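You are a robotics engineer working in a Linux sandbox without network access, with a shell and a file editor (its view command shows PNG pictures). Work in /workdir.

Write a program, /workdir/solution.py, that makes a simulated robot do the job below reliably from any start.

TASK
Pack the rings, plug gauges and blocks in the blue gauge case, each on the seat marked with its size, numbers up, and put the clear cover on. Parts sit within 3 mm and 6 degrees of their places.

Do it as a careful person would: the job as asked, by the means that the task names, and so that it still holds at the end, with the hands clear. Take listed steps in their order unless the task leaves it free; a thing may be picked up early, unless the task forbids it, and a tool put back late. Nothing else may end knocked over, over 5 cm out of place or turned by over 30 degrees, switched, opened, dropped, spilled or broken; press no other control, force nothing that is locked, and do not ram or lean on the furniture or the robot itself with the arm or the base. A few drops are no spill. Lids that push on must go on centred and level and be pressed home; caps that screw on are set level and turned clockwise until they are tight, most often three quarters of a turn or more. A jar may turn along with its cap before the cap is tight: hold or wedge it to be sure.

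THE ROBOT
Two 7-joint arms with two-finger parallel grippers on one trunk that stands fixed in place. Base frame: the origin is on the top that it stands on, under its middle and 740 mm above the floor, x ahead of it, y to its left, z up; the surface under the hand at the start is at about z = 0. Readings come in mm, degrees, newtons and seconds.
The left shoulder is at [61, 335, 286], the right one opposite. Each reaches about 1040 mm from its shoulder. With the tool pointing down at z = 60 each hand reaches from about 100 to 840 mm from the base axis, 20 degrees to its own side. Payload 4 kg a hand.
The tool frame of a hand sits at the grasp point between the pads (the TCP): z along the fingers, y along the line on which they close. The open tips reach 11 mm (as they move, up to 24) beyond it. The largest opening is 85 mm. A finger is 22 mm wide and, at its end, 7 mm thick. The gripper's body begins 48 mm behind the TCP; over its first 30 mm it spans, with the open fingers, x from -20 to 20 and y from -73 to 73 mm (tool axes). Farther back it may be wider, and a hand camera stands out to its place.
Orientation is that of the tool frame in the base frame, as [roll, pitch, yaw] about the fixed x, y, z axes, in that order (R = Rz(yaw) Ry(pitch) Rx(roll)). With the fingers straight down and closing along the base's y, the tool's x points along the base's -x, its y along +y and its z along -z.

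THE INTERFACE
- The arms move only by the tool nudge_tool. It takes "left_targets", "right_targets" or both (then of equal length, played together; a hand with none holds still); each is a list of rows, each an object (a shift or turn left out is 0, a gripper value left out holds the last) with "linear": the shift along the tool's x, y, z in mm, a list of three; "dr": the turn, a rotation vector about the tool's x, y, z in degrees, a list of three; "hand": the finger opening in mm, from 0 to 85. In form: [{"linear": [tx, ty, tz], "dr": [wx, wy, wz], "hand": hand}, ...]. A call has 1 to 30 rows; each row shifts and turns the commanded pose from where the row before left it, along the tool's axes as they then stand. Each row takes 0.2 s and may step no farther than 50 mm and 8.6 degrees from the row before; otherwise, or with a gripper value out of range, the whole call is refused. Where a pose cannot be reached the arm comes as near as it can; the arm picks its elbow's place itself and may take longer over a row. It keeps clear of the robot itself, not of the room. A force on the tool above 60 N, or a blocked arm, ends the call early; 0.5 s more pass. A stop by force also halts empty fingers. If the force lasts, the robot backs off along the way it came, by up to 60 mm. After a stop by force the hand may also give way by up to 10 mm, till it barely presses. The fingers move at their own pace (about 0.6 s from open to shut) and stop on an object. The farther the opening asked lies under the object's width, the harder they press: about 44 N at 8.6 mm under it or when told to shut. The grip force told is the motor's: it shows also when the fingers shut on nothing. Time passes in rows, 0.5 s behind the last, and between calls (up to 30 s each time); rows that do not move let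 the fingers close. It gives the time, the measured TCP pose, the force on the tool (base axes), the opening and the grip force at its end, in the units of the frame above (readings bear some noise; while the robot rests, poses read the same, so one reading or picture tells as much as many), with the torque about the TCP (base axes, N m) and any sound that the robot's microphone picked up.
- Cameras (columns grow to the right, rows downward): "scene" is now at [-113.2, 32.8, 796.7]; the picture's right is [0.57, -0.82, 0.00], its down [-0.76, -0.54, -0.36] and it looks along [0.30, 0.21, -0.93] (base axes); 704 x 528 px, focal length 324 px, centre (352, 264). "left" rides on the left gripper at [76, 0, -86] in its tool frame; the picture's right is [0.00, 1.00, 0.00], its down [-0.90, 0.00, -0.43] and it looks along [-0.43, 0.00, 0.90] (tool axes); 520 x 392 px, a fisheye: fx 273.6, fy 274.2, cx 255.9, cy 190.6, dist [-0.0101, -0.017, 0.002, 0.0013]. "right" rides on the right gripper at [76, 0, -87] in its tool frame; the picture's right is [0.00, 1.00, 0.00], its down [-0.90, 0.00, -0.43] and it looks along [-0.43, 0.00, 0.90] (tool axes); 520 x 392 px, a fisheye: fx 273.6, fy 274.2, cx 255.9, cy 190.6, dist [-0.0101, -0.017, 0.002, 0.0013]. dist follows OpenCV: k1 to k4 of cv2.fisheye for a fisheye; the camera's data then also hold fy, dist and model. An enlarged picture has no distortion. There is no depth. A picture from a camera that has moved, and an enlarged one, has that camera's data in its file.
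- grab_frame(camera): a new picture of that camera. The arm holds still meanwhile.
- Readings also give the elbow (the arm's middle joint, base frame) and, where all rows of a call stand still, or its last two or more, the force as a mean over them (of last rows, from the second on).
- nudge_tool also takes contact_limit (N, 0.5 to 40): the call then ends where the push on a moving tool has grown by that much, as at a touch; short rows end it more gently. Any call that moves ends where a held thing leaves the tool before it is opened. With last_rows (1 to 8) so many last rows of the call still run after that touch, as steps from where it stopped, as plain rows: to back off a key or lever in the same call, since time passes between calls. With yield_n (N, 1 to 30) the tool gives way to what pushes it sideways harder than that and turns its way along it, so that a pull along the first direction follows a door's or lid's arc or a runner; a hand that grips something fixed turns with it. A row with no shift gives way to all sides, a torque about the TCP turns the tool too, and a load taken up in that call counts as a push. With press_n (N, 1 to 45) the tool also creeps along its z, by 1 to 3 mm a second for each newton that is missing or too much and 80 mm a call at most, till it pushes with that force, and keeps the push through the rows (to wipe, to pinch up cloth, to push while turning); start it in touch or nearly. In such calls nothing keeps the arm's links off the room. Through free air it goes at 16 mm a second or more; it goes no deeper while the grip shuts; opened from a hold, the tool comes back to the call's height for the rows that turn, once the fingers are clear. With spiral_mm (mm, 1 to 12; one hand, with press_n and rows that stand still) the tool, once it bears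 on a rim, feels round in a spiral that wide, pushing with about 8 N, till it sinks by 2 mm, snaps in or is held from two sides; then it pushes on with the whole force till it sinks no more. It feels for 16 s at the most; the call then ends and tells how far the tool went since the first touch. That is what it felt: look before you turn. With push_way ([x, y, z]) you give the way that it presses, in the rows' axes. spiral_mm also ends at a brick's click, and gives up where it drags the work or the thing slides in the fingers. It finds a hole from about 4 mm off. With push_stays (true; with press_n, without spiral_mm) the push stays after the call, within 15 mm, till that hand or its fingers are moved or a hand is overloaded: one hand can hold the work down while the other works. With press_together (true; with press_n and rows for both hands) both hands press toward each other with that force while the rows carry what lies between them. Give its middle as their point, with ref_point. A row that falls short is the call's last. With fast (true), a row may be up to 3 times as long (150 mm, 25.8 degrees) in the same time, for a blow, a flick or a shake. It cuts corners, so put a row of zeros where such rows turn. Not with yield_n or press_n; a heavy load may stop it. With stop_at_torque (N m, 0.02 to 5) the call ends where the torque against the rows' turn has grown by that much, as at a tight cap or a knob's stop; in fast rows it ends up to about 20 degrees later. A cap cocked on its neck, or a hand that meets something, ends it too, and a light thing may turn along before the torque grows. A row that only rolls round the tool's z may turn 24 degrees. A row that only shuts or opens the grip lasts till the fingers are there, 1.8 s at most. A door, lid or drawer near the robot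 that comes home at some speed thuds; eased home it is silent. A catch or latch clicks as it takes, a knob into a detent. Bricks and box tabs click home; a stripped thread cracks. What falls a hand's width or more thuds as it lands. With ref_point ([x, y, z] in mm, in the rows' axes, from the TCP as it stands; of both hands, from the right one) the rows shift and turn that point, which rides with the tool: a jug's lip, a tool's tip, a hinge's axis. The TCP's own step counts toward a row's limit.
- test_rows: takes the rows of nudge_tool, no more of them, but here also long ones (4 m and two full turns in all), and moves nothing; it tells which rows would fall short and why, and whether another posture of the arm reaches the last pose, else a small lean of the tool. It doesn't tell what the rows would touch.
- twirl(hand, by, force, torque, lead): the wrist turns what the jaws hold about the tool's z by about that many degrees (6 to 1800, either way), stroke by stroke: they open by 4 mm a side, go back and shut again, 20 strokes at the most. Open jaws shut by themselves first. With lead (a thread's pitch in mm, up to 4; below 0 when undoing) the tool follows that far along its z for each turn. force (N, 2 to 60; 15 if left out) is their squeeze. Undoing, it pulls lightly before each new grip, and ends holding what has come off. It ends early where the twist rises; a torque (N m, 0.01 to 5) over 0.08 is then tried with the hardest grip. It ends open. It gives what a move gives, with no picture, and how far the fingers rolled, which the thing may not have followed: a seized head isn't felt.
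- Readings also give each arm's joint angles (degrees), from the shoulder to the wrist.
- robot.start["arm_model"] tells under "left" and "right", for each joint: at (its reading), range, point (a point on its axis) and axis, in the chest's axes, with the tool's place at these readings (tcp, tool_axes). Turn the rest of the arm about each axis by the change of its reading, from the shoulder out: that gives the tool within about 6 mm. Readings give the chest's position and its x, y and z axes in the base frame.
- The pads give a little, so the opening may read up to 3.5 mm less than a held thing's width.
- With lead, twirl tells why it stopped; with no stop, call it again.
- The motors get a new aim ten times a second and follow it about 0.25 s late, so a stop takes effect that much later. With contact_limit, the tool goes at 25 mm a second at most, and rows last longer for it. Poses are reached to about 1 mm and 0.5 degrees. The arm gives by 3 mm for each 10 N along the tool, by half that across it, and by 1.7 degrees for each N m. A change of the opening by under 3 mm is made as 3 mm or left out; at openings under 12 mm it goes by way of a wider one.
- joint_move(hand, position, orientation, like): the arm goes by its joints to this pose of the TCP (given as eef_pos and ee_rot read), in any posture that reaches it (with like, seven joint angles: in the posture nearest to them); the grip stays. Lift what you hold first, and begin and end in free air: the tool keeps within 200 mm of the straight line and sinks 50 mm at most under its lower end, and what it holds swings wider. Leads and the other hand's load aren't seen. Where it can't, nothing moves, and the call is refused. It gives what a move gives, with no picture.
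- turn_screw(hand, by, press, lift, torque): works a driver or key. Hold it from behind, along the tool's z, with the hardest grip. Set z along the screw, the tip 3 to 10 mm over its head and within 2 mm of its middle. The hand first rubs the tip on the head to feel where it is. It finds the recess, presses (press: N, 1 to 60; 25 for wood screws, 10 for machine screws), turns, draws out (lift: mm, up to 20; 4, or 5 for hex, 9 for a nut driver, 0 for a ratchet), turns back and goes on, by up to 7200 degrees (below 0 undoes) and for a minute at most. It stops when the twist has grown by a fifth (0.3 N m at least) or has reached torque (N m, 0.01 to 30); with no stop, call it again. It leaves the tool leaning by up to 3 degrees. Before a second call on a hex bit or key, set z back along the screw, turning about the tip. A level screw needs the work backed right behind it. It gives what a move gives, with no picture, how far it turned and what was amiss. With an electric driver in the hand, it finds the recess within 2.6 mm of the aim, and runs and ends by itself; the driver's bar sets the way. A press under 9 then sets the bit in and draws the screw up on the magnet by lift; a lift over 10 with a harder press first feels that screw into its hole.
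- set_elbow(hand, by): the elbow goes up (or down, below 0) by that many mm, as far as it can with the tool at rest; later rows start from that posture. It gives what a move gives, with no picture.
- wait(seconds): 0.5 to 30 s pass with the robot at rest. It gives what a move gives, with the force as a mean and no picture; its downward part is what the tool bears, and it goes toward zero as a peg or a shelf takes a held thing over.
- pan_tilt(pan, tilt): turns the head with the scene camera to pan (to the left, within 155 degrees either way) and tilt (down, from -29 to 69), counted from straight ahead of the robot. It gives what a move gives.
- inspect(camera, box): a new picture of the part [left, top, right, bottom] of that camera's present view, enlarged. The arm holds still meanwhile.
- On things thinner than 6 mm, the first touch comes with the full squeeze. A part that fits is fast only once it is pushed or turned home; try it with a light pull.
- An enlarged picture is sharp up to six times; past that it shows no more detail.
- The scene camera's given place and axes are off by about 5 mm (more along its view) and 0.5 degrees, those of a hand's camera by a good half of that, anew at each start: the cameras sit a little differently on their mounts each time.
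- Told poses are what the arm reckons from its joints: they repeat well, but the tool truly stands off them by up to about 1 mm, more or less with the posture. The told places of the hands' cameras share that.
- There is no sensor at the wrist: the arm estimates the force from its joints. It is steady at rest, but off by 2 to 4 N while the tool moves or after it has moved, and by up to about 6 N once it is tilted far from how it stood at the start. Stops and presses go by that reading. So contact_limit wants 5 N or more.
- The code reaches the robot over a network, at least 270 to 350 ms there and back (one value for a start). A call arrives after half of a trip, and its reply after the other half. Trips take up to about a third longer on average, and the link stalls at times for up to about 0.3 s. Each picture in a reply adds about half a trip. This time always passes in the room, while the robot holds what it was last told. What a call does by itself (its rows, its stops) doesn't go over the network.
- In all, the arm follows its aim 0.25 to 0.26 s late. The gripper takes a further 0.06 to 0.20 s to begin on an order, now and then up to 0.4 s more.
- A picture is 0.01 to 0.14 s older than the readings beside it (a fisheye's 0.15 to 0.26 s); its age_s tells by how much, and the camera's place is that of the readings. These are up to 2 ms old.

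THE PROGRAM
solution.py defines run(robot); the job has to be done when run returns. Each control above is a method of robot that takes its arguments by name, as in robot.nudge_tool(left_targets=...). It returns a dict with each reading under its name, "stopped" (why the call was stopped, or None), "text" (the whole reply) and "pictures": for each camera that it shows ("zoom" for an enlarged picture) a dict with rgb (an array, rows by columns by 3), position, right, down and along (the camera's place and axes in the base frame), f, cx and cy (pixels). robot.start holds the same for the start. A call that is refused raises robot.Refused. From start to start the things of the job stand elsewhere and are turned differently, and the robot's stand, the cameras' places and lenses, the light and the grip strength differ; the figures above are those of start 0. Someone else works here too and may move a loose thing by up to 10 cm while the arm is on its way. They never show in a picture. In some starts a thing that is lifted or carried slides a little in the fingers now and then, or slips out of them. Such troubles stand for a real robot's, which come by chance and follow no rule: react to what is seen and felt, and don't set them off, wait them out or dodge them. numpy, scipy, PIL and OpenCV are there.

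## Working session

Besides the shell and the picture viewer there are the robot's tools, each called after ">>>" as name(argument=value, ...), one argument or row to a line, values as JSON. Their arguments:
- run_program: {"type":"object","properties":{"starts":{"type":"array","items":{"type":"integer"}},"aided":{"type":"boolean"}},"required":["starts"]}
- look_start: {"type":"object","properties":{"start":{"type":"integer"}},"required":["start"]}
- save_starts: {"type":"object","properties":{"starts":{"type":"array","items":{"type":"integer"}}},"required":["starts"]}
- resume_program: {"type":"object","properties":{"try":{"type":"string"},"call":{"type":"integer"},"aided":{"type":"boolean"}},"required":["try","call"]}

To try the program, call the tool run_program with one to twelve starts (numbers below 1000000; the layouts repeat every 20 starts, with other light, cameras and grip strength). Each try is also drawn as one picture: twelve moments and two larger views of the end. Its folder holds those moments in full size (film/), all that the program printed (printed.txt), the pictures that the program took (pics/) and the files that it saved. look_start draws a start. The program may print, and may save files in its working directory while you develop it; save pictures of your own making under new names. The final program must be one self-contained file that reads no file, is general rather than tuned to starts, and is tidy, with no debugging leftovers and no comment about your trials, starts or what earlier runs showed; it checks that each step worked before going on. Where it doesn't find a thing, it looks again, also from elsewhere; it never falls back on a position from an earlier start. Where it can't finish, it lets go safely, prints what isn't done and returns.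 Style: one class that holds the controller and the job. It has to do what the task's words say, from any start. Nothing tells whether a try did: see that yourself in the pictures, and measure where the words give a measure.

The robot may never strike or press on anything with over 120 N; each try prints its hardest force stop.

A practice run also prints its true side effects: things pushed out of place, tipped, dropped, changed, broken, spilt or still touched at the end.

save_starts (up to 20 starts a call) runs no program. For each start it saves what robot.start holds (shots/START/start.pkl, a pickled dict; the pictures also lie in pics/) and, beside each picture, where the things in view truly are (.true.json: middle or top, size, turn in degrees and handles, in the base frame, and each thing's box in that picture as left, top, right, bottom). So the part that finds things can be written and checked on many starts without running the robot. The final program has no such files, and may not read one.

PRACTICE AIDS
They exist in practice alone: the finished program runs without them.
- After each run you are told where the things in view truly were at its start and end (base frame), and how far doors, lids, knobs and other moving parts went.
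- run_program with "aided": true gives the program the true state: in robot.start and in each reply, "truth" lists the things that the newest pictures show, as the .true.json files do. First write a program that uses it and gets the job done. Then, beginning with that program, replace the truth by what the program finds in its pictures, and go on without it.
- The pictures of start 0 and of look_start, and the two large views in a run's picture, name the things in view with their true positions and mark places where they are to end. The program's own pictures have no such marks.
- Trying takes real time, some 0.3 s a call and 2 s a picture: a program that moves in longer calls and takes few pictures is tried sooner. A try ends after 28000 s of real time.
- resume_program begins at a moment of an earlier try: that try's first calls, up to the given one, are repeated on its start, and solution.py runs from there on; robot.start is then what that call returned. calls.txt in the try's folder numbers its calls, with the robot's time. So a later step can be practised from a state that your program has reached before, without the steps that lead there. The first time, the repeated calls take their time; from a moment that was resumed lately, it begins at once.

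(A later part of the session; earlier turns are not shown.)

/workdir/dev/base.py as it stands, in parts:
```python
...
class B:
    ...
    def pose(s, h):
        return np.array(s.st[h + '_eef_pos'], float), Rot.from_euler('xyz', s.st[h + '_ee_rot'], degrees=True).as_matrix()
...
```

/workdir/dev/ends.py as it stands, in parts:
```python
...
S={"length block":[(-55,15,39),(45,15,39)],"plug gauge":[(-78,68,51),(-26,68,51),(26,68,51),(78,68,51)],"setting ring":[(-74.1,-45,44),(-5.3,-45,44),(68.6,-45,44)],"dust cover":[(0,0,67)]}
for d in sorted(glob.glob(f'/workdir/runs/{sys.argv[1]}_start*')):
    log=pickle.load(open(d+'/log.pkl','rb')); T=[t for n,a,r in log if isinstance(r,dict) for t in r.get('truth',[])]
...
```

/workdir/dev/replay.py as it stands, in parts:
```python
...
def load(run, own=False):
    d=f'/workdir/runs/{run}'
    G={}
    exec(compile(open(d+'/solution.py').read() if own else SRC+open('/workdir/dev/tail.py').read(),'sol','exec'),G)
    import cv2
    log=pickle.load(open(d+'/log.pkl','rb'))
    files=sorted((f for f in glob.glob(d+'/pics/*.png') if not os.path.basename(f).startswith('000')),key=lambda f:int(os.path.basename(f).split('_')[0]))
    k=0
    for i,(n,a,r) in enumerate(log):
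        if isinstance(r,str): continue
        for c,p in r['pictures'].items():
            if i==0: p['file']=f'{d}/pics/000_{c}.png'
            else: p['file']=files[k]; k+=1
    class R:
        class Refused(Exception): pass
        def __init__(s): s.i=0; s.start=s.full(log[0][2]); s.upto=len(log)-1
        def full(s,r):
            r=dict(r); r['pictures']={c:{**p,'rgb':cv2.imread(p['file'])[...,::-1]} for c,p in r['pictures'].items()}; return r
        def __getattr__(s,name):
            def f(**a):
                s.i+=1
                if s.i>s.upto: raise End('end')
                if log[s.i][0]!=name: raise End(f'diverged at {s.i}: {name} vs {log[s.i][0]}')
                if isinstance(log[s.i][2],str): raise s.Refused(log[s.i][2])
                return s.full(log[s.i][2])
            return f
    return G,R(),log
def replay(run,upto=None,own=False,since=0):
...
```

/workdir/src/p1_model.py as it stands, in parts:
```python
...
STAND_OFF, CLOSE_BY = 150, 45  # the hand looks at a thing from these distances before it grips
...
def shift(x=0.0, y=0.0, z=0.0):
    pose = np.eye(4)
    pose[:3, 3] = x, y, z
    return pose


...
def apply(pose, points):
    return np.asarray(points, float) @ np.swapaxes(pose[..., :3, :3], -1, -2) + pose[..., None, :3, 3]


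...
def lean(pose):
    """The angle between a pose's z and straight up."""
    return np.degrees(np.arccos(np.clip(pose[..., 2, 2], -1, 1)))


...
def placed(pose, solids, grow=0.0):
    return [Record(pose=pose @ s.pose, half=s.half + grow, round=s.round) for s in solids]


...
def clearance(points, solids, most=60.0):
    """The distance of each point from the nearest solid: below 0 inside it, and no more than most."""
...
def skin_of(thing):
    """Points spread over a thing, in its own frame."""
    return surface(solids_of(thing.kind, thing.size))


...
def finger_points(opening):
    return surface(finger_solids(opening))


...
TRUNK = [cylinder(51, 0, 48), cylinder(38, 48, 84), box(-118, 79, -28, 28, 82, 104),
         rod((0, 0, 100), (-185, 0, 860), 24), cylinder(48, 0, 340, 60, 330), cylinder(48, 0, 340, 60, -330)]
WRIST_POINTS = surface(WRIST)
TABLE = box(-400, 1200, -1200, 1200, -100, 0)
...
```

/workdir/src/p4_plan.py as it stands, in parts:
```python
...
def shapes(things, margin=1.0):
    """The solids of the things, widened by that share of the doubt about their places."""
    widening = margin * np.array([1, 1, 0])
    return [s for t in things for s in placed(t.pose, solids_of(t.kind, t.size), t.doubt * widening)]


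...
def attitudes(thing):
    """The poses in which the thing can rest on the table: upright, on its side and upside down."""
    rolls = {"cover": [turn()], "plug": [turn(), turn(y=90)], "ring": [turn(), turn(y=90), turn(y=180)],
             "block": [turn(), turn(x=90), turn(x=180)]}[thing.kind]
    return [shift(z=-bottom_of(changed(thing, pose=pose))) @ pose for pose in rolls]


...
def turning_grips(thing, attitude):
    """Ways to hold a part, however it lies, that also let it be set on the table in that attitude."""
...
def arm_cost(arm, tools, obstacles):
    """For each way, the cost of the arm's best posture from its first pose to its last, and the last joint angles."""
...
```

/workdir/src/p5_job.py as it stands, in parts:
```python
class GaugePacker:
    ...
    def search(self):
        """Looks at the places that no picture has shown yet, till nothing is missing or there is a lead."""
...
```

View /tmp/m.png

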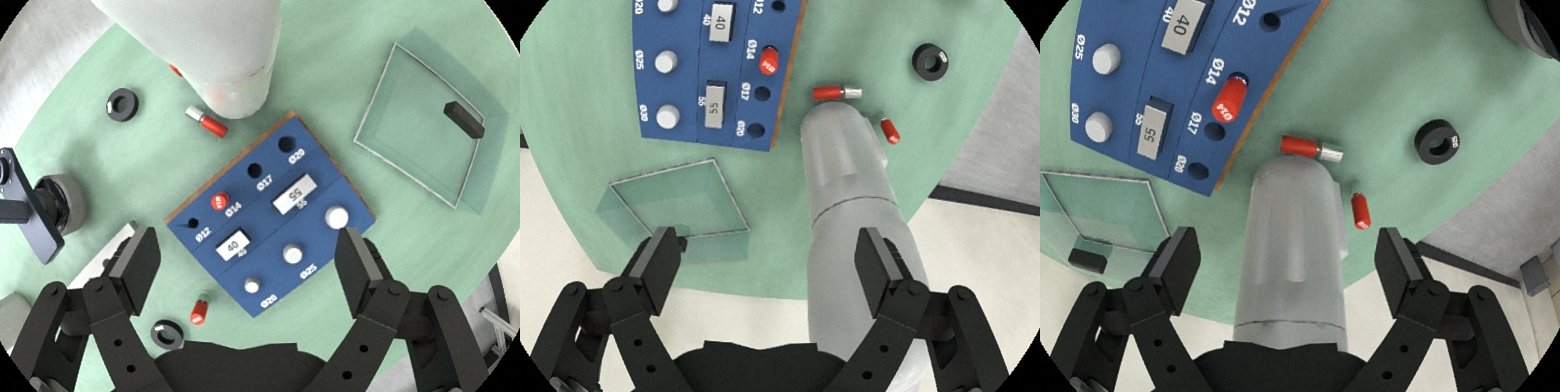

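```bash
cd /workdir && cat > dev/t_132.py <<'E'
from replay import *
import numpy as np, pickle
G,job,fits,log=replay('025_start132',213,own=True)
globals().update({k:v for k,v in G.items() if not k.startswith('__')})
t=job.current
print(t.kind,t.size,t.state,np.round(t.pose,2))
print([(x.kind,x.size,x.state,np.round(x.pose[:2,3]).tolist(),round(x.doubt,1)) for x in job.things])
pickle.dump([(x.kind,x.size,x.state,x.pose,x.doubt) for x in job.things],open('/tmp/t132.pkl','wb'))
print('col gap',clearance(apply(t.pose,skin_of(t)),TRUNK).min())
for att in attitudes(t):
  for grip in turning_grips(t,att):
    if grip.width<60: continue
    obstacles = TRUNK + placed(np.eye(4), shapes([x for x in job.things if x is not t]), -2)
    ways = (grip.poses @ grip.pose)[:, None] @ np.array([shift(z=-d) for d in (0, 20, CLOSE_BY, 90, STAND_OFF)])
    f=apply(ways,finger_points(71)); w=apply(ways,WRIST_POINTS)
    print(round(lean(att)),np.round(ways[0,0,:3,2],2),np.round(ways[:,0,2,0],1),'trunk',np.round(clearance(f,TRUNK).min((1,2))),np.round(clearance(w,TRUNK).min((1,2))),'oth',np.round(clearance(f,obstacles[6:]).min((1,2))),np.round(clearance(w,obstacles[6:]).min((1,2))),'tab',np.round(clearance(f,[TABLE]).min((1,2)),1),np.round(arm_cost(job.arms['right'],ways,obstacles)[0],1))
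E
cd dev && timeout 570 python3 t_132.py 2>&1 | cut -c1-400 | head -70
```

```text
Trying again: the block has moved.
Trying again: the block slipped out of the fingers.
Trying again: the block slipped out of the fingers.
Trying again: the plug slipped out of the fingers.
end
plug None measured [[  0.    -0.31   0.95  44.01]
 [ -0.     0.95   0.31 258.45]
 [ -1.    -0.    -0.     8.5 ]
 [  0.     0.     0.     1.  ]]
[('case', None, 'loose', [236.0, 250.0], 0.5), ('stand', None, 'loose', [131.0, -16.0], np.float64(2.7)), ('ring', 25, 'loose', [-35.0, 189.0], np.float64(2.3)), ('ring', 30, 'loose', [280.0, -11.0], np.float64(2.0)), ('ring', 20, 'loose', [304.0, -108.0], np.float64(1.8)), ('plug', None, 'loose', [1.0, 288.0], np.float64(2.4)), ('plug', 20, 'loose', [268.0, 89.0], np.float64(2.3)), ('cover', None
col gap 6.98037117152986
90 [ 0. -0. -1.] [-0.] trunk [-5.] [-45.] oth [11.] [57.] tab [4.] [inf]
90 [ 0. -0. -1.] [0.] trunk [-5.] [-37.] oth [11.] [55.] tab [4.] [inf]
90 [ 0. -0. -1.] [-0.] trunk [-10.] [-44.] oth [10.] [59.] tab [4.] [inf]
90 [ 0. -0. -1.] [-0.] trunk [0.] [-44.] oth [10.] [56.] tab [4.] [inf]
90 [ 0. -0. -1.] [0.] trunk [0.] [-33.] oth [10.] [56.] tab [4.] [inf]
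90 [ 0. -0. -1.] [0.] trunk [-10.] [-41.] oth [10.] [55.] tab [4.] [inf]
90 [-0.08  0.25 -0.97] [0.3] trunk [7.] [-42.] oth [8.] [51.] tab [3.9] [inf]
90 [-0.08  0.25 -0.97] [-0.3] trunk [7.] [-17.] oth [8.] [47.] tab [3.9] [inf]
90 [ 0.08 -0.25 -0.97] [-0.3] trunk [-45.] [-46.] oth [6.] [53.] tab [3.9] [inf]
90 [ 0.08 -0.25 -0.97] [0.3] trunk [-45.] [-42.] oth [6.] [49.] tab [3.9] [inf]
90 [-0.08  0.25 -0.97] [0.3] trunk [12.] [-42.] oth [7.] [51.] tab [3.9] [1.5]
90 [-0.08  0.25 -0.97] [-0.3] trunk [12.] [-12.] oth [7.] [46.] tab [3.9] [1.6]
90 [ 0.08 -0.25 -0.97] [-0.3] trunk [-45.] [-46.] oth [2.] [53.] tab [3.9] [inf]
90 [ 0.08 -0.25 -0.97] [0.3] trunk [-45.] [-42.] oth [2.] [51.] tab [3.9] [inf]
90 [ 0. -0. -1.] [-0.] trunk [-5.] [-45.] oth [14.] [59.] tab [8.] [inf]
90 [ 0. -0. -1.] [0.] trunk [-5.] [-37.] oth [14.] [58.] tab [8.] [inf]
90 [ 0. -0. -1.] [-0.] trunk [-10.] [-44.] oth [11.] [60.] tab [8.] [inf]
90 [ 0. -0. -1.] [-0.] trunk [0.] [-44.] oth [13.] [58.] tab [8.] [inf]
90 [ 0. -0. -1.] [0.] trunk [0.] [-33.] oth [13.] [58.] tab [8.] [inf]
90 [ 0. -0. -1.] [0.] trunk [-10.] [-41.] oth [11.] [58.] tab [8.] [inf]
90 [-0.08  0.25 -0.97] [0.3] trunk [16.] [-42.] oth [6.] [49.] tab [3.9] [1.2]
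90 [-0.08  0.25 -0.97] [-0.3] trunk [16.] [-6.] oth [6.] [46.] tab [3.9] [1.1]
90 [ 0.08 -0.25 -0.97] [-0.3] trunk [-45.] [-42.] oth [-2.] [53.] tab [3.9] [inf]
90 [ 0.08 -0.25 -0.97] [0.3] trunk [-45.] [-42.] oth [-2.] [51.] tab [3.9] [inf]
90 [ 0. -0. -1.] [-0.] trunk [-15.] [-45.] oth [5.] [59.] tab [4.] [inf]
90 [ 0. -0. -1.] [-0.] trunk [5.] [-45.] oth [9.] [55.] tab [4.] [inf]
90 [ 0. -0. -1.] [0.] trunk [5.] [-28.] oth [9.] [55.] tab [4.] [inf]
90 [ 0. -0. -1.] [0.] trunk [-15.] [-42.] oth [5.] [55.] tab [4.] [inf]
90 [-0.15  0.48 -0.87] [0.5] trunk [9.] [-28.] oth [3.] [38.] tab [3.7] [inf]
90 [-0.15  0.48 -0.87] [-0.5] trunk [9.] [12.] oth [3.] [21.] tab [3.7] [inf]
90 [ 0.15 -0.48 -0.87] [-0.5] trunk [-45.] [-42.] oth [-3.] [46.] tab [3.7] [inf]
90 [ 0.15 -0.48 -0.87] [0.5] trunk [-45.] [-46.] oth [-3.] [46.] tab [3.7] [inf]
90 [-0.08  0.25 -0.97] [0.3] trunk [8.] [-42.] oth [11.] [52.] tab [7.8] [inf]
90 [-0.08  0.25 -0.97] [-0.3] trunk [8.] [-16.] oth [11.] [50.] tab [7.8] [inf]
90 [ 0.08 -0.25 -0.97] [-0.3] trunk [-45.] [-46.] oth [5.] [57.] tab [7.8] [inf]
90 [ 0.08 -0.25 -0.97] [0.3] trunk [-45.] [-42.] oth [5.] [52.] tab [7.8] [inf]
90 [-0.08  0.25 -0.97] [0.3] trunk [2.] [-42.] oth [9.] [51.] tab [3.9] [inf]
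90 [-0.08  0.25 -0.97] [-0.3] trunk [2.] [-22.] oth [9.] [48.] tab [3.9] [inf]
90 [ 0.08 -0.25 -0.97] [-0.3] trunk [-45.] [-46.] oth [11.] [54.] tab [3.9] [inf]
90 [ 0.08 -0.25 -0.97] [0.3] trunk [-45.] [-42.] oth [11.] [48.] tab [3.9] [inf]
90 [ 0. -0. -1.] [-0.] trunk [-15.] [-45.] oth [8.] [60.] tab [8.] [inf]
90 [ 0. -0. -1.] [-0.] trunk [5.] [-45.] oth [12.] [57.] tab [8.] [inf]
90 [ 0. -0. -1.] [0.] trunk [5.] [-28.] oth [12.] [58.] tab [8.] [inf]
90 [ 0. -0. -1.] [0.] trunk [-15.] [-42.] oth [8.] [58.] tab [8.] [inf]
90 [-0.08  0.25 -0.97] [0.3] trunk [13.] [-42.] oth [10.] [52.] tab [7.8] [1.4]
90 [-0.08  0.25 -0.97] [-0.3] trunk [13.] [-11.] oth [10.] [50.] tab [7.8] [1.5]
90 [ 0.08 -0.25 -0.97] [-0.3] trunk [-45.] [-45.] oth [2.] [57.] tab [7.8] [inf]
90 [ 0.08 -0.25 -0.97] [0.3] trunk [-45.] [-42.] oth [2.] [54.] tab [7.8] [inf]
90 [-0.08  0.25 -0.97] [0.3] trunk [3.] [-42.] oth [12.] [52.] tab [7.8] [inf]
90 [-0.08  0.25 -0.97] [-0.3] trunk [3.] [-21.] oth [12.] [51.] tab [7.8] [inf]
90 [ 0.08 -0.25 -0.97] [-0.3] trunk [-45.] [-46.] oth [10.] [57.] tab [7.8] [inf]
90 [ 0.08 -0.25 -0.97] [0.3] trunk [-45.] [-42.] oth [10.] [51.] tab [7.8] [inf]
90 [-0.15  0.48 -0.87] [0.5] trunk [14.] [-22.] oth [2.] [37.] tab [3.7] [inf]
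90 [-0.15  0.48 -0.87] [-0.5] trunk [14.] [18.] oth [2.] [19.] tab [3.7] [inf]
90 [ 0.15 -0.48 -0.87] [-0.5] trunk [-45.] [-42.] oth [-5.] [48.] tab [3.7] [inf]
90 [ 0.15 -0.48 -0.87] [0.5] trunk [-45.] [-46.] oth [-5.] [48.] tab [3.7] [inf]
90 [-0.08  0.25 -0.97] [0.3] trunk [21.] [-42.] oth [6.] [47.] tab [3.9] [0.8]
90 [-0.08  0.25 -0.97] [-0.3] trunk [21.] [-1.] oth [6.] [45.] tab [3.9] [0.8]
90 [ 0.08 -0.25 -0.97] [-0.3] trunk [-45.] [-42.] oth [-3.] [54.] tab [3.9] [inf]
```

```bash
cd /workdir && cat > dev/endview.py <<'E'
"""Rectified top view of the case from the last look into it before the cover was fetched."""
import sys,glob,os,json,re
from lib import *
out=[]
for d in sorted(glob.glob(f'/workdir/runs/{sys.argv[1]}_start*')):
    files=sorted((f for f in glob.glob(d+'/pics/*.png') if re.search('left|right',os.path.basename(f))),key=lambda f:int(os.path.basename(f).split('_')[0]))
    img=cv2.imread(files[-int(sys.argv[2])])
    blue=(img[...,0].astype(int)>img[...,2]+35)&(img[...,0]>img[...,1]+10)
    ys,xs=np.nonzero(cv2.erode(np.uint8(blue),np.ones((3,3))))
    if len(xs):
        c=np.array([(xs.min()+xs.max())/2,(ys.min()+ys.max())/2]); h=max(np.ptp(xs),np.ptp(ys))/2+8
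        z=250/h; img=cv2.warpAffine(img,np.array([[z,0,250-z*c[0]],[0,z,250-z*c[1]]]),(500,500),flags=cv2.INTER_CUBIC)
    else: img=cv2.resize(img,(500,500))
    cv2.putText(img,d.split('start')[-1],(5,20),0,0.7,(0,255,255),2); out.append(img)
out+=[np.zeros_like(out[0])]*(-len(out)%4)
cv2.imwrite('/tmp/m.png',np.vstack([np.hstack(out[i:i+4]) for i in range(0,len(out),4)]))
E
cd dev && python3 endview.py 026 6
```

```text
(no output)
```

View /tmp/m.png

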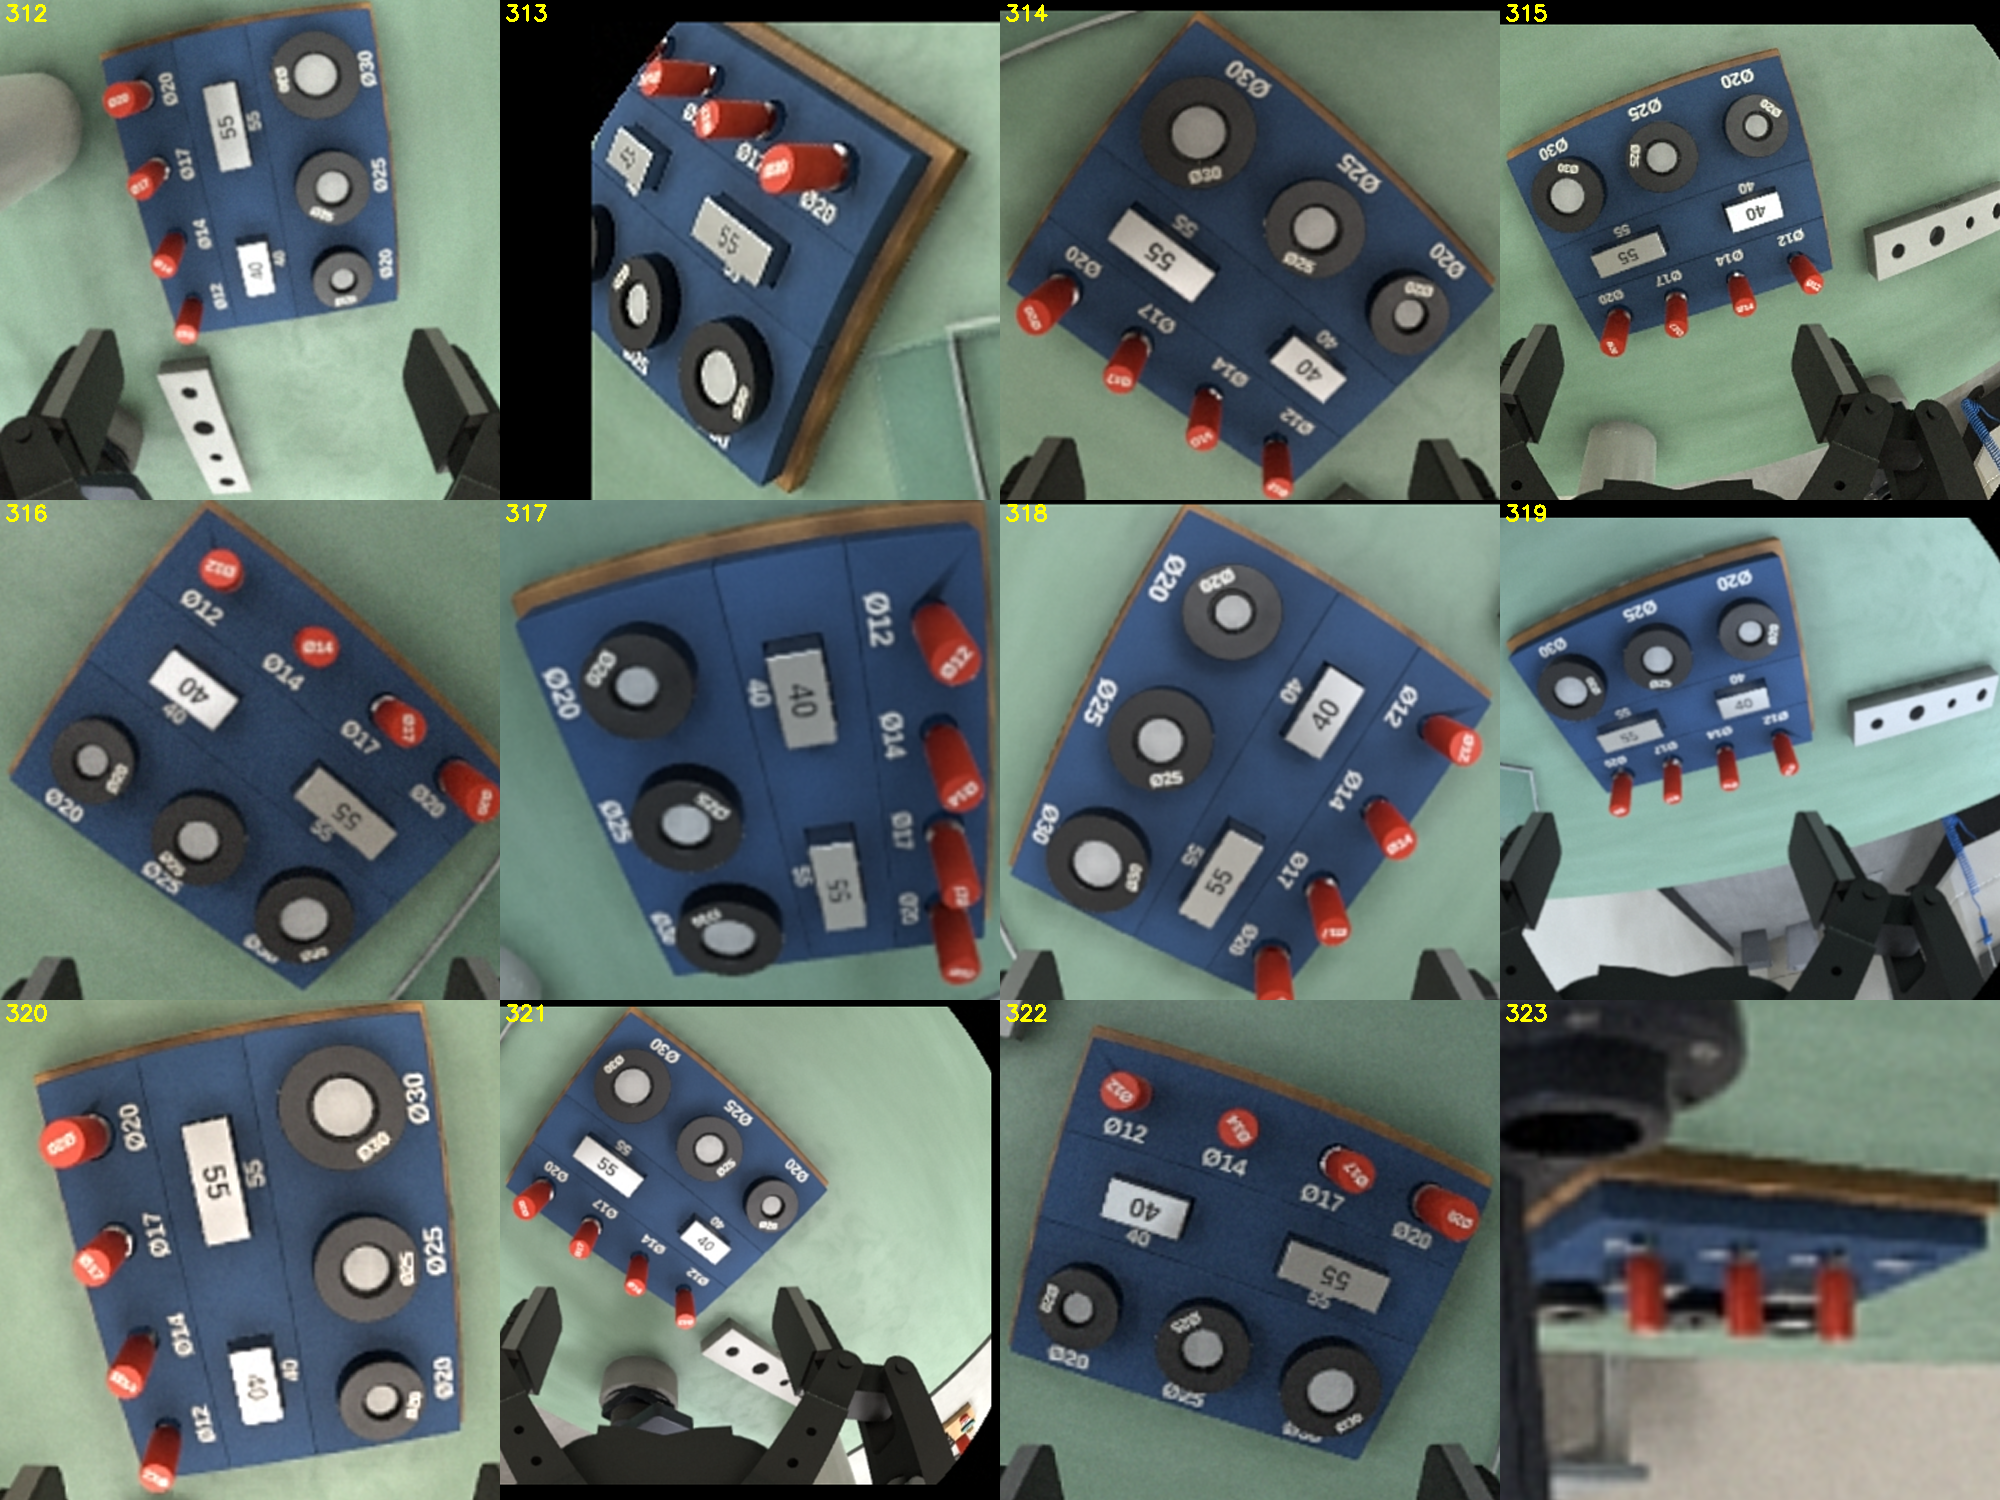

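>>> run_program(
  starts=[324,325,326,327,328,329,330,331,332,341,343,354],
)

```text
start 324: the program ran to its end; ended at 579 s after 386 calls; force stops 0; side effects: none; picture: runs/027_start324/film.png
truly, at the start (base frame, mm): setting ring middle [508.0, -183.0, 8.0], turned -36.0 degrees; setting ring middle [153.0, 136.0, 8.0], turned -90.0 degrees; setting ring middle [618.0, -87.0, 8.0], turned -114.0 degrees; plug gauge middle [244.0, 108.0, 31.0], turned -114.0 degrees; plug gauge middle [222.0, -9.0, 31.0], turned 97.0 degrees; plug gauge middle [80.0, 21.0, 31.0], turned -33.0 degrees; plug gauge middle [89.0, -22.0, 31.0], turned -83.0 degrees; length block middle [250.0, 204.0, 10.0], turned 163.0 degrees; length block middle [415.0, 279.0, 10.0], turned -21.0 degrees; dust cover middle [341.0, -560.0, 51.0], turned 109.0 degrees; gauge case middle [315.0, -200.0, 24.0], turned -90.0 degrees; plug gauge stand middle [420.0, 65.0, 11.0], turned -90.0 degrees
truly, at the end (base frame, mm): setting ring middle [270.0, -126.0, 44.0], turned -141.0 degrees; setting ring middle [270.0, -195.0, 44.0], turned -42.0 degrees; setting ring middle [270.0, -269.0, 44.0], turned 155.0 degrees; plug gauge middle [383.0, -122.0, 51.0], turned -100.0 degrees; plug gauge middle [383.0, -174.0, 51.0], turned 94.0 degrees; plug gauge middle [383.0, -227.0, 51.0], turned 12.0 degrees; plug gauge middle [383.0, -278.0, 51.0], turned 22.0 degrees; length block middle [330.0, -145.0, 39.0], turned 90.0 degrees; length block middle [330.0, -245.0, 39.0], turned -90.0 degrees; dust cover middle [315.0, -200.0, 67.0], turned 90.0 degrees; collet board middle [345.0, 905.0, 12.0], turned -90.0 degrees
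Trying again: the ring slipped out of the fingers.
All gauges are packed and the cover is on.

start 325: the program ran to its end; ended at 410 s after 294 calls; force stops 0; side effects: none; picture: runs/027_start325/film.png
truly, at the start (base frame, mm): setting ring middle [144.0, -122.0, 8.0], turned -140.0 degrees; setting ring middle [314.0, -167.0, 8.0], turned 51.0 degrees; setting ring middle [421.0, -100.0, 8.0], turned 164.0 degrees; plug gauge middle [67.0, -128.0, 31.0], turned -96.0 degrees; plug gauge middle [306.0, -226.0, 31.0], turned -92.0 degrees; plug gauge middle [144.0, -21.0, 31.0], turned -41.0 degrees; plug gauge middle [468.0, -215.0, 31.0], turned 155.0 degrees; length block middle [377.0, -8.0, 10.0], turned -52.0 degrees; length block middle [457.0, 35.0, 10.0], turned -105.0 degrees; dust cover middle [323.0, 518.0, 51.0], turned 75.0 degrees; gauge case middle [335.0, 200.0, 24.0], turned 90.0 degrees; plug gauge stand middle [230.0, -65.0, 11.0], turned 90.0 degrees
truly, at the end (base frame, mm): setting ring middle [380.0, 126.0, 44.0], turned -165.0 degrees; setting ring middle [380.0, 195.0, 44.0], turned 127.0 degrees; setting ring middle [380.0, 269.0, 44.0], turned -167.0 degrees; plug gauge middle [267.0, 122.0, 51.0], turned -95.0 degrees; plug gauge middle [267.0, 174.0, 51.0], turned -47.0 degrees; plug gauge middle [267.0, 226.0, 51.0], turned -26.0 degrees; plug gauge middle [267.0, 278.0, 51.0], turned -174.0 degrees; length block middle [320.0, 146.0, 39.0], turned -90.0 degrees; length block middle [320.0, 245.0, 39.0], turned -90.0 degrees; dust cover middle [336.0, 201.0, 67.0], turned 90.0 degrees; drill middle [197.0, -833.0, 56.0], turned 90.0 degrees
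All gauges are packed and the cover is on.

start 326: the program ran to its end; ended at 415 s after 287 calls; force stops 0; side effects: none; picture: runs/027_start326/film.png
truly, at the start (base frame, mm): setting ring middle [13.0, -118.0, 8.0], turned -137.0 degrees; setting ring middle [271.0, -141.0, 8.0], turned 64.0 degrees; setting ring middle [351.0, -21.0, 8.0], turned 76.0 degrees; plug gauge middle [249.0, -42.0, 31.0], turned -135.0 degrees; plug gauge middle [557.0, -37.0, 31.0], turned 62.0 degrees; plug gauge middle [501.0, 107.0, 31.0], turned -103.0 degrees; plug gauge middle [278.0, 44.0, 31.0], turned 35.0 degrees; length block middle [349.0, -130.0, 10.0], turned -53.0 degrees; length block middle [107.0, 210.0, 10.0], turned 63.0 degrees; dust cover middle [324.0, 509.0, 51.0], turned -129.0 degrees; gauge case middle [285.0, 200.0, 24.0], turned 90.0 degrees; plug gauge stand middle [180.0, -65.0, 11.0], turned 90.0 degrees
truly, at the end (base frame, mm): setting ring middle [330.0, 126.0, 44.0], turned -62.0 degrees; setting ring middle [330.0, 195.0, 44.0], turned 109.0 degrees; setting ring middle [330.0, 269.0, 44.0], turned 106.0 degrees; plug gauge middle [217.0, 122.0, 51.0], turned -150.0 degrees; plug gauge middle [217.0, 174.0, 51.0], turned 134.0 degrees; plug gauge middle [217.0, 226.0, 51.0], turned -88.0 degrees; plug gauge middle [217.0, 278.0, 51.0], turned 50.0 degrees; length block middle [270.0, 145.0, 39.0], turned 89.0 degrees; length block middle [270.0, 245.0, 39.0], turned 90.0 degrees; dust cover middle [285.0, 200.0, 67.0], turned 90.0 degrees; drill middle [147.0, -833.0, 56.0], turned 90.0 degrees
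All gauges are packed and the cover is on.

start 327: the program ran to its end; ended at 542 s after 376 calls; force stops 0; side effects: none; picture: runs/027_start327/film.png
truly, at the start (base frame, mm): setting ring middle [475.0, 231.0, 8.0], turned 168.0 degrees; setting ring middle [324.0, 102.0, 8.0], turned -9.0 degrees; setting ring middle [287.0, 15.0, 8.0], turned 12.0 degrees; plug gauge middle [201.0, 54.0, 31.0], turned -104.0 degrees; plug gauge middle [476.0, -8.0, 31.0], turned 173.0 degrees; plug gauge middle [377.0, -1.0, 31.0], turned 37.0 degrees; plug gauge middle [543.0, 41.0, 31.0], turned -86.0 degrees; length block middle [177.0, -19.0, 10.0], turned -164.0 degrees; length block middle [607.0, 189.0, 10.0], turned 134.0 degrees; dust cover middle [311.0, -464.0, 51.0], turned 168.0 degrees; gauge case middle [315.0, -200.0, 24.0], turned -90.0 degrees; plug gauge stand middle [420.0, 65.0, 11.0], turned -90.0 degrees
truly, at the end (base frame, mm): setting ring middle [270.0, -126.0, 44.0], turned 123.0 degrees; setting ring middle [270.0, -195.0, 44.0], turned -10.0 degrees; setting ring middle [270.0, -269.0, 44.0], turned 28.0 degrees; plug gauge middle [383.0, -122.0, 51.0], turned -89.0 degrees; plug gauge middle [383.0, -174.0, 51.0], turned 146.0 degrees; plug gauge middle [383.0, -226.0, 51.0], turned -24.0 degrees; plug gauge middle [383.0, -278.0, 51.0], turned 155.0 degrees; length block middle [330.0, -145.0, 39.0], turned 90.0 degrees; length block middle [330.0, -245.0, 39.0], turned 90.0 degrees; dust cover middle [315.0, -199.0, 67.0], turned -90.0 degrees; collet board middle [345.0, 905.0, 12.0], turned -90.0 degrees
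Trying again: the plug slipped out of the fingers.
Trying again: the cover slipped out of the fingers.
All gauges are packed and the cover is on.

start 328: the program ran to its end; ended at 454 s after 327 calls; force stops 0; side effects: none; picture: runs/027_start328/film.png
truly, at the start (base frame, mm): setting ring middle [346.0, -5.0, 8.0], turned 164.0 degrees; setting ring middle [551.0, 248.0, 8.0], turned -54.0 degrees; setting ring middle [321.0, 116.0, 8.0], turned 162.0 degrees; plug gauge middle [254.0, -51.0, 31.0], turned 169.0 degrees; plug gauge middle [462.0, 72.0, 31.0], turned -24.0 degrees; plug gauge middle [521.0, 30.0, 31.0], turned -37.0 degrees; plug gauge middle [452.0, 211.0, 31.0], turned -1.0 degrees; length block middle [287.0, -117.0, 10.0], turned -50.0 degrees; length block middle [196.0, -172.0, 10.0], turned 17.0 degrees; dust cover middle [148.0, 548.0, 51.0], turned -170.0 degrees; gauge case middle [285.0, 300.0, 24.0], turned 90.0 degrees; plug gauge stand middle [180.0, 35.0, 11.0], turned 90.0 degrees
truly, at the end (base frame, mm): setting ring middle [330.0, 226.0, 44.0], turned 179.0 degrees; setting ring middle [330.0, 295.0, 44.0], turned -69.0 degrees; setting ring middle [330.0, 369.0, 44.0], turned -54.0 degrees; plug gauge middle [217.0, 222.0, 51.0], turned -158.0 degrees; plug gauge middle [217.0, 274.0, 51.0], turned -54.0 degrees; plug gauge middle [217.0, 326.0, 51.0], turned -127.0 degrees; plug gauge middle [217.0, 378.0, 51.0], turned -1.0 degrees; length block middle [270.0, 246.0, 39.0], turned -90.0 degrees; length block middle [270.0, 345.0, 39.0], turned 90.0 degrees; dust cover middle [286.0, 300.0, 67.0], turned 90.0 degrees; deburring brush middle [350.0, -835.0, 31.0], turned 90.0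 degrees; drill middle [147.0, -733.0, 56.0], turned 90.0 degrees; collet board middle [255.0, -805.0, 12.0], turned 90.0 degrees; gauge case middle [285.0, 300.0, 24.0], turned 90.0 degrees; end mill middle [147.0, -805.0, 50.0], turned 90.0 degrees
Trying again: the ring slipped out of the fingers.
All gauges are packed and the cover is on.

start 329: the program ran to its end; ended at 415 s after 312 calls; force stops 0; side effects: none; picture: runs/027_start329/film.png
truly, at the start (base frame, mm): setting ring middle [119.0, -37.0, 8.0], turned 61.0 degrees; setting ring middle [493.0, -62.0, 8.0], turned 4.0 degrees; setting ring middle [539.0, 53.0, 8.0], turned 89.0 degrees; plug gauge middle [309.0, -173.0, 31.0], turned 171.0 degrees; plug gauge middle [257.0, -241.0, 31.0], turned -12.0 degrees; plug gauge middle [340.0, -129.0, 31.0], turned -144.0 degrees; plug gauge middle [440.0, -140.0, 31.0], turned -5.0 degrees; length block middle [392.0, -88.0, 10.0], turned 106.0 degrees; length block middle [118.0, 80.0, 10.0], turned -114.0 degrees; dust cover middle [434.0, 486.0, 51.0], turned 160.0 degrees; gauge case middle [335.0, 200.0, 24.0], turned 90.0 degrees; plug gauge stand middle [230.0, -65.0, 11.0], turned 90.0 degrees
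truly, at the end (base frame, mm): setting ring middle [380.0, 126.0, 44.0], turned 105.0 degrees; setting ring middle [380.0, 195.0, 44.0], turned 53.0 degrees; setting ring middle [380.0, 269.0, 44.0], turned 75.0 degrees; plug gauge middle [267.0, 122.0, 51.0], turned -158.0 degrees; plug gauge middle [267.0, 174.0, 51.0], turned 24.0 degrees; plug gauge middle [267.0, 226.0, 51.0], turned -69.0 degrees; plug gauge middle [267.0, 278.0, 51.0], turned 10.0 degrees; length block middle [320.0, 145.0, 39.0], turned 90.0 degrees; length block middle [320.0, 245.0, 39.0], turned 90.0 degrees; dust cover middle [335.0, 199.0, 67.0], turned 90.0 degrees; drill middle [197.0, -833.0, 56.0], turned 90.0 degrees
Trying again: the ring slipped out of the fingers.
All gauges are packed and the cover is on.

start 330: the program ran to its end; ended at 379 s after 275 calls; force stops 0; side effects: none; picture: runs/027_start330/film.png
truly, at the start (base frame, mm): setting ring middle [597.0, 140.0, 8.0], turned 96.0 degrees; setting ring middle [501.0, 119.0, 8.0], turned 109.0 degrees; setting ring middle [153.0, 21.0, 8.0], turned -120.0 degrees; plug gauge middle [446.0, -48.0, 31.0], turned -54.0 degrees; plug gauge middle [315.0, -266.0, 31.0], turned 169.0 degrees; plug gauge middle [184.0, 281.0, 31.0], turned 121.0 degrees; plug gauge middle [246.0, 144.0, 31.0], turned -146.0 degrees; length block middle [358.0, 278.0, 10.0], turned 103.0 degrees; length block middle [254.0, 205.0, 10.0], turned -62.0 degrees; dust cover middle [407.0, -441.0, 51.0], turned 151.0 degrees; gauge case middle [315.0, -100.0, 24.0], turned -90.0 degrees; plug gauge stand middle [420.0, 165.0, 11.0], turned -90.0 degrees
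truly, at the end (base frame, mm): setting ring middle [270.0, -26.0, 44.0], turned -120.0 degrees; setting ring middle [270.0, -95.0, 44.0], turned 78.0 degrees; setting ring middle [270.0, -169.0, 44.0], turned -151.0 degrees; plug gauge middle [383.0, -22.0, 51.0], turned -70.0 degrees; plug gauge middle [383.0, -74.0, 51.0], turned 154.0 degrees; plug gauge middle [383.0, -126.0, 51.0], turned 31.0 degrees; plug gauge middle [383.0, -178.0, 51.0], turned -176.0 degrees; length block middle [330.0, -45.0, 39.0], turned 90.0 degrees; length block middle [330.0, -145.0, 39.0], turned -90.0 degrees; dust cover middle [315.0, -99.0, 67.0], turned -90.0 degrees
All gauges are packed and the cover is on.

start 331: the program ran to its end; ended at 459 s after 329 calls; force stops 0; side effects: none; picture: runs/027_start331/film.png
truly, at the start (base frame, mm): setting ring middle [288.0, -7.0, 8.0], turned -40.0 degrees; setting ring middle [329.0, 289.0, 8.0], turned -114.0 degrees; setting ring middle [96.0, 185.0, 8.0], turned 103.0 degrees; plug gauge middle [301.0, 81.0, 31.0], turned -95.0 degrees; plug gauge middle [613.0, -68.0, 31.0], turned 17.0 degrees; plug gauge middle [221.0, 113.0, 31.0], turned 176.0 degrees; plug gauge middle [421.0, 202.0, 31.0], turned -69.0 degrees; length block middle [176.0, 159.0, 10.0], turned 119.0 degrees; length block middle [556.0, 124.0, 10.0], turned -80.0 degrees; dust cover middle [419.0, -479.0, 51.0], turned 20.0 degrees; gauge case middle [315.0, -200.0, 24.0], turned -90.0 degrees; plug gauge stand middle [420.0, 65.0, 11.0], turned -90.0 degrees
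truly, at the end (base frame, mm): setting ring middle [270.0, -126.0, 44.0], turned -45.0 degrees; setting ring middle [270.0, -195.0, 44.0], turned 15.0 degrees; setting ring middle [270.0, -269.0, 44.0], turned 75.0 degrees; plug gauge middle [383.0, -122.0, 51.0], turned -125.0 degrees; plug gauge middle [383.0, -174.0, 51.0], turned 47.0 degrees; plug gauge middle [383.0, -226.0, 51.0], turned -64.0 degrees; plug gauge middle [383.0, -278.0, 51.0], turned -84.0 degrees; length block middle [330.0, -144.0, 39.0], turned 90.0 degrees; length block middle [330.0, -245.0, 39.0], turned 90.0 degrees; dust cover middle [315.0, -200.0, 67.0], turned 90.0 degrees; drill middle [453.0, 833.0, 56.0], turned -90.0 degrees; end mill middle [453.0, 905.0, 50.0], turned -90.0 degrees
Trying again: the block does not lie as it seemed to.
Trying again: the plug slipped out of the fingers.
All gauges are packed and the cover is on.

start 332: the program ran to its end; ended at 455 s after 299 calls; force stops 0; side effects: none; picture: runs/027_start332/film.png
truly, at the start (base frame, mm): setting ring middle [303.0, -108.0, 8.0], turned 15.0 degrees; setting ring middle [-36.0, 189.0, 8.0], turned -31.0 degrees; setting ring middle [279.0, -10.0, 8.0], turned -105.0 degrees; plug gauge middle [0.0, 288.0, 31.0], turned 164.0 degrees; plug gauge middle [291.0, -169.0, 31.0], turned -77.0 degrees; plug gauge middle [-67.0, 105.0, 31.0], turned 108.0 degrees; plug gauge middle [267.0, 90.0, 31.0], turned 80.0 degrees; length block middle [227.0, -98.0, 10.0], turned 62.0 degrees; length block middle [393.0, -126.0, 10.0], turned 122.0 degrees; dust cover middle [291.0, 542.0, 51.0], turned 23.0 degrees; gauge case middle [235.0, 250.0, 24.0], turned 90.0 degrees;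 plug gauge stand middle [130.0, -15.0, 11.0], turned 90.0 degrees
truly, at the end (base frame, mm): setting ring middle [280.0, 176.0, 44.0], turned 0.0 degrees; setting ring middle [280.0, 245.0, 44.0], turned -61.0 degrees; setting ring middle [280.0, 319.0, 44.0], turned -120.0 degrees; plug gauge middle [167.0, 172.0, 51.0], turned 149.0 degrees; plug gauge middle [167.0, 224.0, 51.0], turned -47.0 degrees; plug gauge middle [167.0, 276.0, 51.0], turned 63.0 degrees; plug gauge middle [167.0, 328.0, 51.0], turned 5.0 degrees; length block middle [220.0, 195.0, 39.0], turned 90.0 degrees; length block middle [220.0, 296.0, 39.0], turned 90.0 degrees; dust cover middle [235.0, 250.0, 67.0], turned -90.0 degrees; deburring brush middle [300.0, -885.0, 31.0], turned 90.0 degrees; drill middle [97.0, -783.0, 56.0], turned 90.0 degrees
All gauges are packed and the cover is on.

start 341: the program ran to its end; ended at 490 s after 353 calls; force stops 0; side effects: none; picture: runs/027_start341/film.png
truly, at the start (base frame, mm): setting ring middle [423.0, -39.0, 8.0], turned -72.0 degrees; setting ring middle [259.0, -213.0, 8.0], turned -8.0 degrees; setting ring middle [70.0, 141.0, 8.0], turned 172.0 degrees; plug gauge middle [179.0, -290.0, 31.0], turned -168.0 degrees; plug gauge middle [363.0, -154.0, 31.0], turned -24.0 degrees; plug gauge middle [225.0, -47.0, 31.0], turned 89.0 degrees; plug gauge middle [279.0, -19.0, 31.0], turned 39.0 degrees; length block middle [288.0, -89.0, 10.0], turned -177.0 degrees; length block middle [434.0, -144.0, 10.0], turned 178.0 degrees; dust cover middle [311.0, 469.0, 51.0], turned -89.0 degrees; gauge case middle [235.0, 150.0, 24.0], turned 90.0 degrees; plug gauge stand middle [130.0, -115.0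, 11.0], turned 90.0 degrees
truly, at the end (base frame, mm): setting ring middle [280.0, 76.0, 44.0], turned -28.0 degrees; setting ring middle [280.0, 145.0, 44.0], turned 79.0 degrees; setting ring middle [280.0, 219.0, 44.0], turned 158.0 degrees; plug gauge middle [167.0, 72.0, 51.0], turned 132.0 degrees; plug gauge middle [167.0, 124.0, 51.0], turned -84.0 degrees; plug gauge middle [167.0, 176.0, 51.0], turned 44.0 degrees; plug gauge middle [167.0, 228.0, 51.0], turned 24.0 degrees; length block middle [220.0, 95.0, 39.0], turned -91.0 degrees; length block middle [220.0, 195.0, 39.0], turned -90.0 degrees; dust cover middle [235.0, 150.0, 67.0], turned -90.0 degrees
Trying again: the plug slipped out of the fingers.
All gauges are packed and the cover is on.

start 343: the program ran to its end; ended at 392 s after 292 calls; force stops 0; side effects: none; picture: runs/027_start343/film.png
truly, at the start (base frame, mm): setting ring middle [282.0, -200.0, 8.0], turned -14.0 degrees; setting ring middle [125.0, 3.0, 8.0], turned -144.0 degrees; setting ring middle [522.0, 55.0, 8.0], turned -116.0 degrees; plug gauge middle [487.0, 164.0, 31.0], turned -162.0 degrees; plug gauge middle [186.0, 102.0, 31.0], turned 112.0 degrees; plug gauge middle [318.0, -28.0, 31.0], turned 73.0 degrees; plug gauge middle [178.0, 224.0, 31.0], turned -16.0 degrees; length block middle [475.0, -122.0, 10.0], turned -14.0 degrees; length block middle [307.0, 49.0, 10.0], turned 102.0 degrees; dust cover middle [309.0, 589.0, 51.0], turned 133.0 degrees; gauge case middle [335.0, 250.0, 24.0], turned 90.0 degrees; plug gauge stand middle [230.0, -15.0, 11.0], turned 90.0 degrees
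truly, at the end (base frame, mm): setting ring middle [380.0, 176.0, 44.0], turned -45.0 degrees; setting ring middle [380.0, 245.0, 44.0], turned 110.0 degrees; setting ring middle [380.0, 319.0, 44.0], turned -71.0 degrees; plug gauge middle [267.0, 172.0, 51.0], turned -162.0 degrees; plug gauge middle [267.0, 224.0, 51.0], turned 82.0 degrees; plug gauge middle [267.0, 276.0, 51.0], turned 43.0 degrees; plug gauge middle [267.0, 328.0, 51.0], turned 29.0 degrees; length block middle [320.0, 195.0, 39.0], turned 90.0 degrees; length block middle [320.0, 295.0, 39.0], turned 90.0 degrees; dust cover middle [335.0, 250.0, 67.0], turned 90.0 degrees; drill middle [197.0, -783.0, 56.0], turned 90.0 degrees; deburring brush middle [400.0, -885.0, 31.0], turned 90.0 degrees; collet board middle [305.0, -855.0, 12.0], turned 90.0 degrees; end mill middle [197.0, -855.0, 50.0], turned 90.0 degrees
All gauges are packed and the cover is on.

start 354: the program ran to its end; ended at 384 s after 289 calls; force stops 0; side effects: none; picture: runs/027_start354/film.png
truly, at the start (base frame, mm): setting ring middle [155.0, 33.0, 8.0], turned -33.0 degrees; setting ring middle [421.0, -253.0, 8.0], turned 68.0 degrees; setting ring middle [496.0, 10.0, 8.0], turned -175.0 degrees; plug gauge middle [227.0, 37.0, 31.0], turned -72.0 degrees; plug gauge middle [418.0, 154.0, 31.0], turned 77.0 degrees; plug gauge middle [297.0, -32.0, 31.0], turned -17.0 degrees; plug gauge middle [255.0, -90.0, 31.0], turned 92.0 degrees; length block middle [70.0, -74.0, 10.0], turned -64.0 degrees; length block middle [263.0, 210.0, 10.0], turned 175.0 degrees; dust cover middle [186.0, -545.0, 51.0], turned -129.0 degrees; plug gauge stand middle [370.0, 15.0, 11.0],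 turned -90.0 degrees; gauge case middle [265.0, -250.0, 24.0], turned -90.0 degrees
truly, at the end (base frame, mm): setting ring middle [220.0, -176.0, 44.0], turned -48.0 degrees; setting ring middle [220.0, -245.0, 44.0], turned 9.0 degrees; setting ring middle [220.0, -319.0, 44.0], turned 169.0 degrees; plug gauge middle [333.0, -172.0, 51.0], turned -118.0 degrees; plug gauge middle [333.0, -224.0, 51.0], turned 33.0 degrees; plug gauge middle [333.0, -276.0, 51.0], turned 13.0 degrees; plug gauge middle [333.0, -328.0, 51.0], turned -163.0 degrees; length block middle [280.0, -195.0, 39.0], turned -90.0 degrees; length block middle [280.0, -295.0, 39.0], turned -90.0 degrees; dust cover middle [266.0, -250.0, 67.0], turned 90.0 degrees; collet board middle [295.0, 855.0, 12.0], turned -90.0 degrees
All gauges are packed and the cover is on.
```

```bash
cd /workdir/dev && python3 endview.py 027 6; cd ..; cmp solution.py runs/027_start324/solution.py && cmp solution.py runs/026_start312/solution.py && echo same; grep -c "slipped" runs/02[67]_*/printed.txt | awk -F: '{s+=$2; n+=($2>0)} END {print s" slips in "n" tries"}'; grep -nE "open\(|pickle|truth|import os|print\(|start [0-9]|trial|earlier" solution.py
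```

```text
same
15 slips in 11 tries
1965:                print(f"Trying again: {setback}.")
1974:            print(f"The hand stays where it is: {setback}.")
1977:        print("Not done: " + ", ".join(left) if left else "All gauges are packed and the cover is on.")
```

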